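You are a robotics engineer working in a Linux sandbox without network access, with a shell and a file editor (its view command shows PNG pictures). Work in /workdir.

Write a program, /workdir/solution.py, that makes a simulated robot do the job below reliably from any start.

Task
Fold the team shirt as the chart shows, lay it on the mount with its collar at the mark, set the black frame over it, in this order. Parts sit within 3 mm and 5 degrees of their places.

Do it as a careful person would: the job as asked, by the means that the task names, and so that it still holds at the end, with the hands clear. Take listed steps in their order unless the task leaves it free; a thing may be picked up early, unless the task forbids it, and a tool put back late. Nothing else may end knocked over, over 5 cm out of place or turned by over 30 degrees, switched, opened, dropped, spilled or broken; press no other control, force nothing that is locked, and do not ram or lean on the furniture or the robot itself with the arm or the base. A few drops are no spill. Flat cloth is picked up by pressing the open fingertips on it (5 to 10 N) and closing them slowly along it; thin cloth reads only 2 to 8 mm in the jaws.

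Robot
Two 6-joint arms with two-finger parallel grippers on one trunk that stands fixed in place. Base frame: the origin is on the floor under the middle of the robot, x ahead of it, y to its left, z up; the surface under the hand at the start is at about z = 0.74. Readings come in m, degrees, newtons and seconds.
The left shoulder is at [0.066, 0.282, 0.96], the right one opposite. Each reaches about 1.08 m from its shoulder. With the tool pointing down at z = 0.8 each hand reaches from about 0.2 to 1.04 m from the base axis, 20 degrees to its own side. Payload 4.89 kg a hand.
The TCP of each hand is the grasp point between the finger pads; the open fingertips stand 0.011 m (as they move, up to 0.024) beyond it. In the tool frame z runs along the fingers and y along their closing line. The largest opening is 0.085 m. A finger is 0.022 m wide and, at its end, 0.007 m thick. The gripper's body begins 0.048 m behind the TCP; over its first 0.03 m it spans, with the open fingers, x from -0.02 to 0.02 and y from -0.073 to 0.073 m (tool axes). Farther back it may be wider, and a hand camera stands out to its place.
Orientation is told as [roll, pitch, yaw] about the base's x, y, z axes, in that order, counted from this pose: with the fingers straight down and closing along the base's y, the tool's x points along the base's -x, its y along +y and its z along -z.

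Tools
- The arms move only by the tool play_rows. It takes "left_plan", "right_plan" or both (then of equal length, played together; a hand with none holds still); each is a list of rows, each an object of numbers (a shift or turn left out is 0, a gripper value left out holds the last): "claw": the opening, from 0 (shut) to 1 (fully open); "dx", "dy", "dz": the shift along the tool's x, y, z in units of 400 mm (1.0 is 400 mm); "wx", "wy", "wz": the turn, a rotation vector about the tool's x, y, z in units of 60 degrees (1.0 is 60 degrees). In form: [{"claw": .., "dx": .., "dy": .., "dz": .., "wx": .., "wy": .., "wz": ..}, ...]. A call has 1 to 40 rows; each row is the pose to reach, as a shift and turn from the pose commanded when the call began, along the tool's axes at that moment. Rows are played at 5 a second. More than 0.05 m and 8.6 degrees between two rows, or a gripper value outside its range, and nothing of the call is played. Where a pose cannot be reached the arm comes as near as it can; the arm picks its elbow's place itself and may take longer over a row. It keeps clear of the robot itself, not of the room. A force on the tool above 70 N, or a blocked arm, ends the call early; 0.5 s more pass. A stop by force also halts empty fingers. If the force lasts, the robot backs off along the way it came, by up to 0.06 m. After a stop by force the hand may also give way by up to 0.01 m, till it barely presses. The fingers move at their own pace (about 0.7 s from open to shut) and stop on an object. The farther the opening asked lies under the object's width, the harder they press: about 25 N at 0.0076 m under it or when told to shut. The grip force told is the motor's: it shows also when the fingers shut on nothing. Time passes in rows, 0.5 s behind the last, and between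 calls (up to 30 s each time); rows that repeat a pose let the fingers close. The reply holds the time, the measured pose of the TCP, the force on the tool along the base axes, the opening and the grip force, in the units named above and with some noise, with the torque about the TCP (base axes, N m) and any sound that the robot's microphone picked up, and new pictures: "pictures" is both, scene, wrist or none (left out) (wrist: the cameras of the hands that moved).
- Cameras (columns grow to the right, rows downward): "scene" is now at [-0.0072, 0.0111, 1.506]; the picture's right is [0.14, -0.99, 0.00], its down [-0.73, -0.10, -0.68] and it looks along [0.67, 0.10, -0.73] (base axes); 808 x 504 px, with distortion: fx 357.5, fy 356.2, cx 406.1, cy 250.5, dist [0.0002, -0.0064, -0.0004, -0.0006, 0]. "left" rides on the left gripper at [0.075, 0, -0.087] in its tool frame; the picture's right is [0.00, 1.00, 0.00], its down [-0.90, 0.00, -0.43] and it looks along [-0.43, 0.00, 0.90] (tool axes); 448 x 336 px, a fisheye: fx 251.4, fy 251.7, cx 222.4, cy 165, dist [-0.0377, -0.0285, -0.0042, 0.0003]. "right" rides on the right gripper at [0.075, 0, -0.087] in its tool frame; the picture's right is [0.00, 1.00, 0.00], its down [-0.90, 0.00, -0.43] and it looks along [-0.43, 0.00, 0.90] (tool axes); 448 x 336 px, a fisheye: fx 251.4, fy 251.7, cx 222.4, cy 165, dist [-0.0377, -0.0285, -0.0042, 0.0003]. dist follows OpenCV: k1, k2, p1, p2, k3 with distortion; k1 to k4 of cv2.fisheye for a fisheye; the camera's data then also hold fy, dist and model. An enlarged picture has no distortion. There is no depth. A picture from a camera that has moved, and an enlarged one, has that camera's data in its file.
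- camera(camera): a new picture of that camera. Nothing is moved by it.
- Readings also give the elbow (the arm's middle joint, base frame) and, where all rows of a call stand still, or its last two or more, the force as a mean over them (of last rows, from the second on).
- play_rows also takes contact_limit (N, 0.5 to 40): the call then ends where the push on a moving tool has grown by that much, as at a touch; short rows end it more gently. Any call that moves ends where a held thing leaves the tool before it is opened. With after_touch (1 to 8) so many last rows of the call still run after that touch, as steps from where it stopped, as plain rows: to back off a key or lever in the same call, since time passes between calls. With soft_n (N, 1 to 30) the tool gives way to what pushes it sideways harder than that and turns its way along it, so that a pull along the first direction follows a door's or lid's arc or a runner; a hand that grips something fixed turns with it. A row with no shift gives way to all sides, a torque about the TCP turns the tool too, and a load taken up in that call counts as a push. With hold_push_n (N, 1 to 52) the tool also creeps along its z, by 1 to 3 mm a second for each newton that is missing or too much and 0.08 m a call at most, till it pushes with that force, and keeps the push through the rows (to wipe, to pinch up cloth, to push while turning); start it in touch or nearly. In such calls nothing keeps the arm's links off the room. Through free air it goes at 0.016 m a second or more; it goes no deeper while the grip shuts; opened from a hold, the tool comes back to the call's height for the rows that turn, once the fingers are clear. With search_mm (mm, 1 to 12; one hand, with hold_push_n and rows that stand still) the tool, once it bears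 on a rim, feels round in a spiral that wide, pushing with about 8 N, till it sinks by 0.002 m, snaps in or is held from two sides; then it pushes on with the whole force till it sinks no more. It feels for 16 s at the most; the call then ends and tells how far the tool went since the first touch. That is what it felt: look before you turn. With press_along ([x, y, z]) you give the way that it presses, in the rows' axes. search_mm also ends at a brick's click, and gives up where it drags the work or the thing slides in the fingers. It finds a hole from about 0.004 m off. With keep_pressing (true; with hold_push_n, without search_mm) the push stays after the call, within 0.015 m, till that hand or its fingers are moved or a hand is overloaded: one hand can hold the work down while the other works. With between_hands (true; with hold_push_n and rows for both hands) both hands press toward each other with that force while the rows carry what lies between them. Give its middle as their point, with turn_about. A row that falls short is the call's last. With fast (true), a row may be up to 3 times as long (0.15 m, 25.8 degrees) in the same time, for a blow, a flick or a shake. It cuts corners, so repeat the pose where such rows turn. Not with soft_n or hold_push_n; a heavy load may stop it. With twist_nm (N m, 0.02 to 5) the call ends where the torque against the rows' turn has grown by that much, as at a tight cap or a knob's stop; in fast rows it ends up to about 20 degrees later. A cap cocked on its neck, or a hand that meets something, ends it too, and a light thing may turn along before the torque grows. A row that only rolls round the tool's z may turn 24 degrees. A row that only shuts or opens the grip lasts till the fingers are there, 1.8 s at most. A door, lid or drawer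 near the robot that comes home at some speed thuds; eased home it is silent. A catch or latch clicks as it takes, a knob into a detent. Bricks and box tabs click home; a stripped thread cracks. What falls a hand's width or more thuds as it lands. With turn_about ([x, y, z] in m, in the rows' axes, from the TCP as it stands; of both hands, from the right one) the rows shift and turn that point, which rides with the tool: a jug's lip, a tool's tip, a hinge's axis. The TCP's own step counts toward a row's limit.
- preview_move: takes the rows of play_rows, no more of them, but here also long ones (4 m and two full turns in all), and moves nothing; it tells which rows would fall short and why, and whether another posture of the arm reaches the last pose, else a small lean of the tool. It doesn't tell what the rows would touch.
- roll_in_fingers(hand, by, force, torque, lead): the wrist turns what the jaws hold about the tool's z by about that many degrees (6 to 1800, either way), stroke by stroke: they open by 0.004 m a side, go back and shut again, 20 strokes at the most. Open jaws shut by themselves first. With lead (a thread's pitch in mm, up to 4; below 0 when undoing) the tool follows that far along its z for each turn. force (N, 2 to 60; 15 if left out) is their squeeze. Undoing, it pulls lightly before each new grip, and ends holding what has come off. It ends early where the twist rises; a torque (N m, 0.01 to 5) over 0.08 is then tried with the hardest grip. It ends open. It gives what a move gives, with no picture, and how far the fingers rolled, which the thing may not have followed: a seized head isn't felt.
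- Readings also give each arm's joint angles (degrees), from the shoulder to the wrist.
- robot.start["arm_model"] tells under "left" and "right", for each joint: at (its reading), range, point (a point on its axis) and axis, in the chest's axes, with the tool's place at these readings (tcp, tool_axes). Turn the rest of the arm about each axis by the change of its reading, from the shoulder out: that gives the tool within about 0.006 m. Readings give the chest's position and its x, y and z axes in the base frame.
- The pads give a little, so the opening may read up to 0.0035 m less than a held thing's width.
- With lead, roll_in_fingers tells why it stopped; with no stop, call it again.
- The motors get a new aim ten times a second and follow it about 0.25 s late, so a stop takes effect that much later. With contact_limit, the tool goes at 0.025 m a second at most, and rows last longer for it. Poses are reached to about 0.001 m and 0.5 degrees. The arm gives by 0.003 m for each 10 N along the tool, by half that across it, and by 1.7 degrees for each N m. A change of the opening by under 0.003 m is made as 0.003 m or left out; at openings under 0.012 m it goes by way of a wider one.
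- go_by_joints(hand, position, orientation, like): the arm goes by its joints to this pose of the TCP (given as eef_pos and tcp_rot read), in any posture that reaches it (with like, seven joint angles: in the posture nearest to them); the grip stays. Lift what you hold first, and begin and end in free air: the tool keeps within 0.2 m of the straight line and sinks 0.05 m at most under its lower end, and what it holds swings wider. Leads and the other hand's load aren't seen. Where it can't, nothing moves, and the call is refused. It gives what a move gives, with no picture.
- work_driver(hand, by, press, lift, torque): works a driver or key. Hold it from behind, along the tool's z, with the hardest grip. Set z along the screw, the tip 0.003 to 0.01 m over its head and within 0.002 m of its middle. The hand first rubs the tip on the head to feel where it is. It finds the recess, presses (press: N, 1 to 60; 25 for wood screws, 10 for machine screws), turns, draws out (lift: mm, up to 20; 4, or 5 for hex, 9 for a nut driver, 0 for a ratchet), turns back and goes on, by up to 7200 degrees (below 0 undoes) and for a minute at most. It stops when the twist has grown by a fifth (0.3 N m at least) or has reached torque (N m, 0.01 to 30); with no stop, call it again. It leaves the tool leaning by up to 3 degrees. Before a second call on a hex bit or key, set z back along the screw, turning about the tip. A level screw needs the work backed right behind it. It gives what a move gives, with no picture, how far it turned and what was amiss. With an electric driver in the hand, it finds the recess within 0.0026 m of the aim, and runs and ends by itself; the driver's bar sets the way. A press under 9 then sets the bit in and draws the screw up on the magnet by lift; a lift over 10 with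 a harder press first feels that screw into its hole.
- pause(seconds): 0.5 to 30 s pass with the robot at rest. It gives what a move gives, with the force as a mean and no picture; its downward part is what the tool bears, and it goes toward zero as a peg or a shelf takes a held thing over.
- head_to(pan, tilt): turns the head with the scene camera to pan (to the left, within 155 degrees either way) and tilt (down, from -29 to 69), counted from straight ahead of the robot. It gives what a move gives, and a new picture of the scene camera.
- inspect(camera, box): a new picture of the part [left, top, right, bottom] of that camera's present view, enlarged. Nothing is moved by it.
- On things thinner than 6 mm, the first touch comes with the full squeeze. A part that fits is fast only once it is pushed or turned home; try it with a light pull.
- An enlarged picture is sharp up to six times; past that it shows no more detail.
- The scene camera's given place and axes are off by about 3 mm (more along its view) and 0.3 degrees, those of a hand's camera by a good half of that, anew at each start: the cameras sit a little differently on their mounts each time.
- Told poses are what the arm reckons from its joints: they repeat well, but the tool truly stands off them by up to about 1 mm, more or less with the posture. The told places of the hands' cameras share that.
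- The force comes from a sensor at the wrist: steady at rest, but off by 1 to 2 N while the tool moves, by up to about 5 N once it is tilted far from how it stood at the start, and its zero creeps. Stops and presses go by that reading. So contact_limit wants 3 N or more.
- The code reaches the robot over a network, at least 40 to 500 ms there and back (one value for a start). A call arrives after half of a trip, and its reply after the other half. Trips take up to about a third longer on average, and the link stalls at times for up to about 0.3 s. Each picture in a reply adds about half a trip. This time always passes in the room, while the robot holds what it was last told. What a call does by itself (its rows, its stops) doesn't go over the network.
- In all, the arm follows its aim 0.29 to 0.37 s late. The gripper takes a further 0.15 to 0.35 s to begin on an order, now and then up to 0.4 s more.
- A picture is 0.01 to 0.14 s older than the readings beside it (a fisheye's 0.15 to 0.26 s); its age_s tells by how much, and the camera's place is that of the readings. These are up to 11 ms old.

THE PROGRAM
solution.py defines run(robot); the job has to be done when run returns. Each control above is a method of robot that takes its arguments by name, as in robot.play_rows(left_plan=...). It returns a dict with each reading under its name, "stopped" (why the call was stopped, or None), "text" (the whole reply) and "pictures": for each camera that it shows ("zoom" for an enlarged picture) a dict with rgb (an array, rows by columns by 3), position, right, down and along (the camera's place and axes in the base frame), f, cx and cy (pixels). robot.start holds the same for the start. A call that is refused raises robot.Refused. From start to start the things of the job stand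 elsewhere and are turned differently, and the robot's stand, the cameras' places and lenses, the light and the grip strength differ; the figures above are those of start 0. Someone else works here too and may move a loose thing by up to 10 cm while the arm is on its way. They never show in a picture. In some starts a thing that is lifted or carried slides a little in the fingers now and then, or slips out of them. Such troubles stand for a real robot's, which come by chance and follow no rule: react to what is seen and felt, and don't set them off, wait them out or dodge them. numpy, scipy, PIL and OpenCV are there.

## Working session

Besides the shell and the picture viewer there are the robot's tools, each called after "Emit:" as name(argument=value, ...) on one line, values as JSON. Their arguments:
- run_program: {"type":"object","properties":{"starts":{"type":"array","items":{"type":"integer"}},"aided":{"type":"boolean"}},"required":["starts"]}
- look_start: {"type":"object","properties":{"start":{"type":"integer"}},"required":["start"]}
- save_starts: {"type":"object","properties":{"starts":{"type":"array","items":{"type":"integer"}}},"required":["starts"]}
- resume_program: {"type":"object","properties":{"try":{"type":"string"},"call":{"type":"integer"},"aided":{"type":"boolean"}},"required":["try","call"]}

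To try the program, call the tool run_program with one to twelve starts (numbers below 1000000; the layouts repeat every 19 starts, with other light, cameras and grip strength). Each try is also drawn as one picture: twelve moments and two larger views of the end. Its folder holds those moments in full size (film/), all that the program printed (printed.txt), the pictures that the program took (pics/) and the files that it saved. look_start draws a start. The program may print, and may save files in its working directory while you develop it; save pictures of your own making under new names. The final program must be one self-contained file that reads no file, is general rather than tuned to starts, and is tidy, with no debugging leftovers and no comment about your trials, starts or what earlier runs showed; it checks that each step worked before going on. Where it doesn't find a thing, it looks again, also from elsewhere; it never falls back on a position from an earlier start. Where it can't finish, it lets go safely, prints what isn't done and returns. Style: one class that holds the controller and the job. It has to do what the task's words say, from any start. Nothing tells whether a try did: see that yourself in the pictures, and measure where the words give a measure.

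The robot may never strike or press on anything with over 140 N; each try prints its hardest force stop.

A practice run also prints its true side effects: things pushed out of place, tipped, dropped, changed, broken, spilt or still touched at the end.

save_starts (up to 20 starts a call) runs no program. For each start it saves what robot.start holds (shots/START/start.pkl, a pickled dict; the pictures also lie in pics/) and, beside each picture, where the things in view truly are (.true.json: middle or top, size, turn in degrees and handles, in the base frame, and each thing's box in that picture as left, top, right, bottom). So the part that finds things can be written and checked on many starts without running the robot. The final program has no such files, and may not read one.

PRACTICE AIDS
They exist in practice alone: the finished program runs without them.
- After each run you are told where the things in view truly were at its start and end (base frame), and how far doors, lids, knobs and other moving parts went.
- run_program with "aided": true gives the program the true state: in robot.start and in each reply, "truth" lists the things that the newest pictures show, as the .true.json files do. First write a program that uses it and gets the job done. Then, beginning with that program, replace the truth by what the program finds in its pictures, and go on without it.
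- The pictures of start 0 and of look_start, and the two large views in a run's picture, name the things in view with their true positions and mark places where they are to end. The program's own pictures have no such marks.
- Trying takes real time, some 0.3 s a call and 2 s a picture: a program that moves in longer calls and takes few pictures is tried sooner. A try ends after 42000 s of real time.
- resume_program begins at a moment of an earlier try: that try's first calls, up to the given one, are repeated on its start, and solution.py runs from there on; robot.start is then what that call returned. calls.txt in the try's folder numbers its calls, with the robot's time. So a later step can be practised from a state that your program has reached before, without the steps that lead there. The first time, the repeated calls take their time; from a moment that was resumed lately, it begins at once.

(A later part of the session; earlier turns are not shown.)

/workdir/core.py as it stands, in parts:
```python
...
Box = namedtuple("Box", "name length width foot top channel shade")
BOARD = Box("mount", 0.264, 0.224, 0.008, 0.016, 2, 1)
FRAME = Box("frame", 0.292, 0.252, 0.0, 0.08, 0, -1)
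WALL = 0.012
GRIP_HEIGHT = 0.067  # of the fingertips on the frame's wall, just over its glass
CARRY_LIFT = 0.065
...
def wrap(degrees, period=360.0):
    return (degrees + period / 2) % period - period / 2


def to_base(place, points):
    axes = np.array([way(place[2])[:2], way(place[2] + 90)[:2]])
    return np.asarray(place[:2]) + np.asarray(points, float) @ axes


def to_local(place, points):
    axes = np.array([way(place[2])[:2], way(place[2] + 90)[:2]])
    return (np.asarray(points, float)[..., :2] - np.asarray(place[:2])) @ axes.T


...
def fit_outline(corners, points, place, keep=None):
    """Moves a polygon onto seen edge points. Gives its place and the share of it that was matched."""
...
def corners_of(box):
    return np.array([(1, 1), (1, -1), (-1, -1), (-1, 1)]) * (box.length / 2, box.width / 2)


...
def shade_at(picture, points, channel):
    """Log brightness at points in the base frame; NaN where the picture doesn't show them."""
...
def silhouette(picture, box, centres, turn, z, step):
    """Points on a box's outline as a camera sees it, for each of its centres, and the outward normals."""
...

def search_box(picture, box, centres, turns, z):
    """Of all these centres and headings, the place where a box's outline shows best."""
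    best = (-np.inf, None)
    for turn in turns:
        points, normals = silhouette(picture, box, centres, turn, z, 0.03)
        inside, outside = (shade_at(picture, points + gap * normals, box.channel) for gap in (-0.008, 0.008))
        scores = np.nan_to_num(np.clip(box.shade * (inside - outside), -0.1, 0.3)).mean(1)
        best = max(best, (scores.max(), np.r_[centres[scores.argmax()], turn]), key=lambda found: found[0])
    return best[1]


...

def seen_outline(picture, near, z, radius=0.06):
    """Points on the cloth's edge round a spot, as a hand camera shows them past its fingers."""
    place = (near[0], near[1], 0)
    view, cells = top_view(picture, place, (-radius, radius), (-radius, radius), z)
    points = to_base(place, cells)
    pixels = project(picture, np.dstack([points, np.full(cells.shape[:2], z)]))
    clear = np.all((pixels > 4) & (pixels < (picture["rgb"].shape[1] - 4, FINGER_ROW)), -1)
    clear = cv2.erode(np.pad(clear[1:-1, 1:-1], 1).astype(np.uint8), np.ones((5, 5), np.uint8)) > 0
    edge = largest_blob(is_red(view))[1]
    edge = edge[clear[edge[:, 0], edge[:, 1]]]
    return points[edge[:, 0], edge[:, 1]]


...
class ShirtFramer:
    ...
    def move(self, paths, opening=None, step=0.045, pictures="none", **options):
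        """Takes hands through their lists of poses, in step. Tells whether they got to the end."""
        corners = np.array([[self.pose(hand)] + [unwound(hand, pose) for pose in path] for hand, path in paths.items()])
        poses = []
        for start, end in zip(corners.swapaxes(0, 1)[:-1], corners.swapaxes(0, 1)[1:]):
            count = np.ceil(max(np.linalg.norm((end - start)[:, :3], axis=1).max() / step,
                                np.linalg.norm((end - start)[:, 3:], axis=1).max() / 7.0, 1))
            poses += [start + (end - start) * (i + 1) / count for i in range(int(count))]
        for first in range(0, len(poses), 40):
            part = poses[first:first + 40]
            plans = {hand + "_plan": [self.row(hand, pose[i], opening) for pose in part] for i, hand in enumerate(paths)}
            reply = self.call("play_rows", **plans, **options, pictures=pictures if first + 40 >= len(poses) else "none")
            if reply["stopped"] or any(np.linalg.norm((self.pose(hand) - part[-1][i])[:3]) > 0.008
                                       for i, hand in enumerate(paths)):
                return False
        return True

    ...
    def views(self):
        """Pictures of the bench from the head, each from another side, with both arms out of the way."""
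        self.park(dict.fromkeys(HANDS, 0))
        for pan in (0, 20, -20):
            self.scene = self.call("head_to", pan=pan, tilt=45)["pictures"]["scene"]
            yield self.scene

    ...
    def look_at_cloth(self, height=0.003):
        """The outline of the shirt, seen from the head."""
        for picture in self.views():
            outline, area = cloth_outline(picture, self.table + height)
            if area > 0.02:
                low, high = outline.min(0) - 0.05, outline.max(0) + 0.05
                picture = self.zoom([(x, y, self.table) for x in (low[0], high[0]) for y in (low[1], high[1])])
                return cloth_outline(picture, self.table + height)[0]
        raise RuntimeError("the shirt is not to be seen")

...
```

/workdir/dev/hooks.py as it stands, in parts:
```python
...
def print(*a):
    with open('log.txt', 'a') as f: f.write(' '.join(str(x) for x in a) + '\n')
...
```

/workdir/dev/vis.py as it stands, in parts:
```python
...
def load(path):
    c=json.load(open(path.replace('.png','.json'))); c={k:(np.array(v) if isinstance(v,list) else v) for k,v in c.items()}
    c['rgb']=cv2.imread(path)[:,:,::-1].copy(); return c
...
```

View /tmp/m.png

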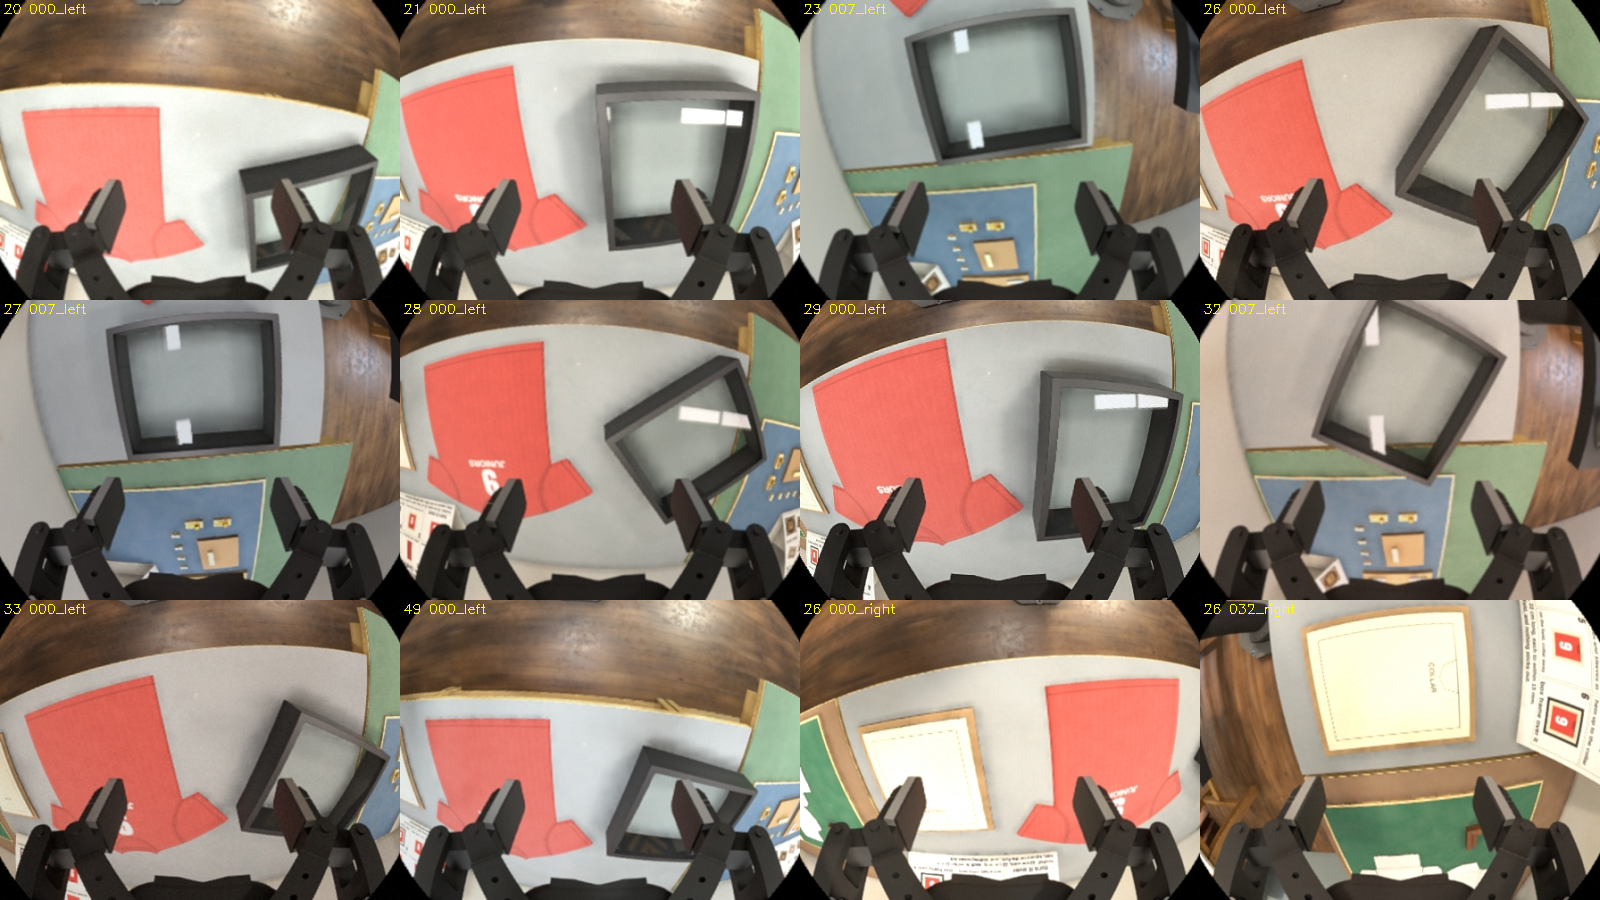

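```bash
cd /workdir
python3 - <<'E'
s=open('core.py').read()
a=s.index('def search_box'); b=s.index('def seen_outline')
s=s[:a]+'''def search_box(picture, outlines, centres, turns, z, gap):
    """Of all these centres and headings, the place where a box's outlines show best."""
    best = (-np.inf, None)
    for turn in turns:
        scores = np.zeros(len(centres))
        for box in outlines:
            points, normals = silhouette(picture, box, centres, turn, z, 0.03)
            inside, outside = shade_at(picture, [points - gap * normals, points + gap * normals], box.channel)
            scores += np.nan_to_num(np.clip(box.shade * (inside - outside), -0.1, 0.3)).mean(1)
        best = max(best, (scores.max(), np.r_[centres[scores.argmax()], turn]), key=lambda found: found[0])
    return best[1]


def refine_box(picture, box, place, z):
    """Fits a box's outline to the edges near a place. Gives its place and the share that was matched."""
    centres = place[:2] + np.mgrid[-0.03:0.031:0.003, -0.03:0.031:0.003].reshape(2, -1).T
    outlines = [box, RIMS[box]] if picture.get("model") == "fisheye" else [box]
    place = search_box(picture, outlines, centres, place[2] + np.arange(-6, 6.1, 1.5), z, 0.004)
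    for reach in (0.007, 0.005):
        points, normals = silhouette(picture, box, place[:2], place[2], z, 0.002)
        offsets = np.arange(-reach, reach, 0.0002)[:, None, None]
        shades = np.exp(shade_at(picture, points + offsets * normals, box.channel))
        falls = np.nan_to_num(box.shade * (shades[:-16] - shades[16:]) / shades.mean(0))
        edges = (points + offsets[falls.argmax(0) + 8, 0] * normals)[falls.max(0) > 0.04, :2]
        if len(edges) < 50:
            return place, 0.0
        place = fit_outline(corners_of(box), edges, place)[0]
    miss = np.abs((np.abs(to_local(place, edges)) - corners_of(box)[0]).max(1))
    return place, np.sum(miss < 0.003) / len(points)


'''+s[b:]
s=s.replace('''WALL = 0.012
''','''WALL = 0.0125
RIMS = {BOARD: Box("mount's base", FRAME.length, FRAME.width, 0.0, BOARD.foot, 2, -1),
        FRAME: Box("frame's opening", FRAME.length - 2 * WALL, FRAME.width - 2 * WALL, FRAME.top, FRAME.top, 0, -1)}
''')
s=s.replace('''        for picture in self.views():
            place = search_box(picture, box, centres, self.bench[2] + np.arange(-90, 90, 5), self.table)
''','''        turns = self.bench[2] + (np.arange(-90, 90, 5) if box is FRAME else np.arange(-40, 41, 5))
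        for picture in self.views():
            place = search_box(picture, [box], centres, turns, self.table, 0.008)
''')
open('core.py','w').write(s)
E
cat > dev/t_box2.py <<'E'
import sys,glob,time; sys.path[:0]=['/workdir','/workdir/dev']
from core import *
import vis,pickle
np.set_printoptions(precision=1,suppress=True,linewidth=200)
L=pickle.load(open('/workdir/dev/lay.pkl','rb'))
for d in sorted(glob.glob('/workdir/dev/keep/013_*')):
    st=int(d.split('start')[1]); b,_,F,M=L[st%19]; out=str(st)
    sc=vis.load(sorted(glob.glob(d+'/pics/*_scene.png'))[1])
    centres=to_base(b,np.mgrid[0.05:0.5:0.012,-0.7:0.75:0.012].reshape(2,-1).T)
    for box,T,h in ((FRAME,F,'left'),(BOARD,M,'right')):
        t=time.process_time()
        err=lambda p:np.r_[(p-T)[:2]*1000,wrap(p[2]-T[2]-90,180)]
        p=search_box(sc,[box],centres,b[2]+(np.arange(-90,90,5) if box is FRAME else np.arange(-40,41,5)),.74,.008)
        p,q=refine_box(sc,box,p,.74); out+=f' | {box.name} scene {err(p)} {q:.2f}'
        R=[refine_box(vis.load(f),box,p,.74) for f in sorted(glob.glob(f'{d}/pics/*_{h}.png'))[1:3]]
        out+=f' wrist {err(np.mean([r[0] for r in R],0))} {R[0][1]:.2f} {R[1][1]:.2f} d{np.linalg.norm((R[0][0]-R[1][0])[:2])*1000:.0f} {time.process_time()-t:.1f}s'
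    print(out)
E
python3 dev/t_box2.py
```

```text
20 | frame scene [10.3  7.9 -0.6] 0.92 wrist [ 1.4 -0.3  0.3] 0.72 0.75 d3 1.2s | mount scene [ 2.9  5.9 -0.7] 0.63 wrist [ 0.3  0.3 -0.2] 0.93 0.96 d3 0.6s
21 | frame scene [12.3  2.6  0.5] 0.88 wrist [0.3 0.2 0.5] 0.92 1.00 d7 1.2s | mount scene [11.9 -5.1 -0.1] 0.93 wrist [0.6 1.3 0.5] 1.00 1.00 d2 0.6s
23 | frame scene [0.9 8.5 0.1] 1.00 wrist [ 0.4 -0.6  0. ] 0.94 0.97 d6 1.2s | mount scene [ 5.8  4.9 -0.1] 0.84 wrist [ 0.6  0.4 -0.2] 0.97 0.94 d2 0.6s
26 | frame scene [-3.5 -3.1  0.7] 0.85 wrist [ 0.1 -0.1  0. ] 0.84 0.81 d5 1.3s | mount scene [ 4.6  2.5 -0.1] 0.54 wrist [-0.2  1.  -0.1] 1.00 1.00 d0 0.6s
27 | frame scene [-0.6  7.2 -0.1] 0.99 wrist [ 1.1 -0.9  0. ] 0.99 1.00 d5 1.2s | mount scene [ 2.2  1.2 -0.2] 0.87 wrist [-0.3  0.8 -0.2] 0.98 0.98 d6 0.6s
28 | frame scene [ 2.1 -3.1  0.2] 0.95 wrist [ 0.9 -0.4  0.2] 0.78 0.76 d3 1.3s | mount scene [ 6.5 -6.  -0.5] 0.89 wrist [ 0.4  0.3 -0.6] 1.00 1.00 d2 0.6s
29 | frame scene [ 4.9 -3.2  0.4] 0.86 wrist [ 0.1 -0.   0.2] 0.97 1.00 d4 1.3s | mount scene [ 6.3 -1.9 -0.2] 0.64 wrist [ 0.5 -0.5 -0.4] 1.00 1.00 d4 0.6s
32 | frame scene [13.2  1.1  0.2] 0.97 wrist [0.1 0.3 0.1] 0.70 0.72 d2 1.3s | mount scene [16.  -4.2  0.1] 0.79 wrist [ 0.6 -0.4  0. ] 1.00 1.00 d6 0.6s
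33 | frame scene [3.9 5.7 0.3] 0.97 wrist [0.8 0.9 0.3] 0.73 0.74 d5 1.3s | mount scene [-12.4   5.3  -0.2] 0.58 wrist [-0.1  0.6  0.1] 1.00 1.00 d1 0.6s
35 | frame scene [14.3  4.1  0.1] 0.95 wrist [0.  1.2 0.3] 0.79 0.79 d8 1.2s | mount scene [13.8 -3.5 -0.1] 0.85 wrist [-1.   1.2  0.3] 1.00 1.00 d6 0.6s
49 | frame scene [ 2.8 -0.3 -0.1] 0.96 wrist [-0.  -0.1 -0.2] 0.78 0.71 d2 1.2s | mount scene [ 5.2 -3.   0.2] 0.64 wrist [-1.7  0.2  0.2] 1.00 1.00 d2 0.6s
50 | frame scene [-3.4  5.9  1.3] 0.78 wrist [0.1 0.9 0.8] 0.72 0.69 d8 1.2s | mount scene [8.9 6.5 0.7] 0.53 wrist [ 0.1 -0.2  0.3] 1.00 1.00 d4 0.6s
```

```bash
cd /workdir && grep -v TRUTH runs/012_start68/log.txt | grep '^#' | sed -n '22,50p' | cut -c1-210 | sed 's/play_rows //; s/wall=[0-9]*//; s/F\[[^]]*\]//g'; grep '^#' runs/012_start68/log.txt | tail -1 | cut -c1-600; grep TRUTH runs/012_start68/log.txt | tail -2; cat dev/t_plan.py
```

```text
#22 head_to views<look_at_cloth<find_back t=63.7 
#23 inspect zoom<look_at_cloth<find_back t=None 
#24 travel<park<pinch t=67.7  | l [0.3999,0.5602,1.06] r[0.2,0.1,53.5]  w0.0403 g0.1
#25 travel<pinch<take t=72.5  | l [0.6474,0.0562,0.8234] r[-0.2,-15.9,52.8]  w0.0285 g0.1
#26 grip<pinch<take t=73.8  | l [0.6476,0.0565,0.8238] r[-0.3,-15.9,52.8]  w0.0285 g0.1
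#27 pinch<take<fold_side t=75.2  | l [0.6579,0.054,0.7743] r[0.1,-16.3,53.2]  w0.0285 g0.1
#28 grip<pinch<take t=78.0  | l [0.6588,0.0535,0.7675] r[-0.3,-16.3,53.3]  w0.0029 g23.4
#29 carry<fold_side<fold_sides t=81.0  | l [0.6486,-0.0545,0.8283] r[-0.2,-15.7,3.9]  w0.0029 g22.9
#30 travel<park<pinch t=82.5  | r [0.3999,-0.5599,1.0597] r[0.1,-0.3,-6.0]  w0.0403 g0.1
#31 travel<pinch<take t=88.1  | r [0.9663,-0.0701,0.8188] r[-0.4,-20.0,-6.0]  w0.0275 g0.0
#32 grip<pinch<take t=89.2  | r [0.9664,-0.0705,0.8183] r[-0.4,-19.9,-6.0]  w0.0275 g0.0
#33 pinch<take<fold_side t=90.8  | r [0.9576,-0.0724,0.7742] r[0.2,-19.9,-5.7]  w0.0275 g0.0
#34 grip<pinch<take t=93.5  | r [0.958,-0.0729,0.7666] r[0.0,-20.1,-5.7]  w0.0026 g22.7
#35 carry<fold_side<fold_sides t=97.2  | l [0.6273,-0.2387,0.7806] r[0.3,-15.8,-65.2]  w0.0029 g22.1 | r [0.946,-0.1699,0.7751] r[0.0,-3.8,-6.0]  w0.0026 g22.8
#36 grip<let_go<fold_side t=98.9  | l [0.6275,-0.2385,0.7805] r[0.3,-15.8,-65.1]  w0.0275 g0.0 | r [0.946,-0.1699,0.7747] r[0.0,-3.8,-6.0]  w0.0285 g0.0
#37 let_go<fold_side<fold_sides t=100.8  | l [0.6257,-0.2584,0.8206] r[0.3,-15.8,-65.1]  w0.0275 g0.0 | r [0.9439,-0.1896,0.8139] r[0.0,-3.8,-6.0]  w0.0285 g0.0
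#38 travel<park<views t=106.4  | l [0.4006,0.5598,1.0589] r[-0.2,0.2,-0.3]  w0.0275 g0.0 | r [0.3999,-0.56,1.0579] r[0.2,-0.1,-0.1]  w0.0285 g0.1
#39 head_to views<look_at_cloth<fold_sides t=107.8 
#40 inspect zoom<look_at_cloth<fold_sides t=None 
#41 travel<park<pinch t=112.0  | l [0.4001,0.5601,1.061] r[0.0,0.0,-62.9]  w0.0275 g0.2
#42 travel<pinch<take t=118.3  | l [0.5988,-0.4326,0.8205] r[0.1,-28.1,-63.3]  w0.0275 g0.1
#43 grip<pinch<take t=119.5  | l [0.5987,-0.4325,0.8205] r[0.1,-28.1,-63.3]  w0.0275 g0.1
#44 pinch<take<fold_side t=121.0  | l [0.6081,-0.4278,0.7741] r[0.1,-28.1,-63.3]  w0.0275 g0.1
#45 grip<pinch<take t=123.8  | l [0.6098,-0.4283,0.7678] r[0.3,-27.9,-63.3]  w0.0029 g22.9
#46 carry<fold_side<fold_sides t=126.7  | l [0.617,-0.3251,0.8287] r[-0.3,-22.9,-14.5]  w0.0026 g23.0
#47 travel<park<pinch t=128.2  | r [0.3997,-0.5605,1.0602] r[0.2,-0.1,-4.3]  w0.0285 g0.0
#48 travel<pinch<take t=132.3  ODD ['right hand out of reach,approached as far as the arm can:row 15 (row 15: the arm would meet the other arm; short by 0.008 m and 0.0 degre'] | r [0.9279,-0
#48 play_rows travel<pinch<take t=132.3 wall=1499 ODD ['right hand out of reach,approached as far as the arm can:row 15 (row 15: the arm would meet the other arm; short by 0.008 m and 0.0 degre'] | r [0.9279,-0.3735,0.8898] r[-0.2,0.1,-4.2] F[1.1,0.9,-0.5] w0.0285 g0.0
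   TRUTH {'centre':[0.728,-0.204,0.742],'top_z':0.757,'own_corners':[[0.964,-0.072,0.757],[0.925,-0.383,0.756],[0.59,-0.435,0.75],[0.647,0.055,0.748]],'lies_open':1.0,'neck':[0.537,-0.182,0.722]}
   TRUTH {'centre':[0.725,-0.232,0.744],'top_z':0.766,'own_corners':[[0.953,-0.187,0.758],[0.931,-0.37,0.757],[0.597,-0.432,0.75],[0.629,-0.244,0.763]],'lies_open':0.75,'neck':[0.538,-0.182,0.721]}
# offline feasibility of the folds for all layouts
import sys,pickle,time; sys.path.insert(0,'/workdir')
import core; from core import *
L=pickle.load(open('/workdir/dev/lay.pkl','rb'))
L[11]=(*L[11][:3],np.array([.737,-.62,-95.6])); L[15]=(*L[15][:3],np.array([.825,-.30,-83.4]))
class R: start={}
class Done(Exception): pass
core.SLEEVE=eval(sys.argv[1])
for i,(e,sh,F,M) in enumerate(L):
    if len(sys.argv)>3 and i not in eval(sys.argv[3]): continue
    j=ShirtFramer(R); j.bench=e.copy(); j.look_for=lambda b:(M if b is BOARD else F)+(0,0,90); j.find_room()
    out=f'{i} y0={j.bench[1]:.2f} dv={to_local(e,j.bench[:2])[1]:.3f}'
    shirt=np.r_[to_base(j.bench,(.455-float(sys.argv[2]),0)),e[2]+180]; o=along_outline(to_base(shirt,SHIRT),.001)[0]
    def take(edges,courses,**k): raise Done({h[0]:[int(c[0][4]),int(c[-1][4]),int(arm_state(h,c[0])[2]),int(arm_state(h,c[-1])[2])] for h,c in courses.items()})
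    j.take=take
    for side in (1,-1):
        t=time.time()
        try: j.fold_side(side,o,np.r_[to_base(shirt,(.22,-side*.09)),shirt[2]-side*90])
        except (Done,RuntimeError) as x: out+=f' | {x}'
    try: j.fold_hem(along_outline(to_base(shirt,[(0,.09),(.44,.09),(.44,-.09),(0,-.09)]),.001)[0])
    except (Done,RuntimeError) as x: out+=f' | {x}'
    print(out.replace("'","").replace(', ',','))
```

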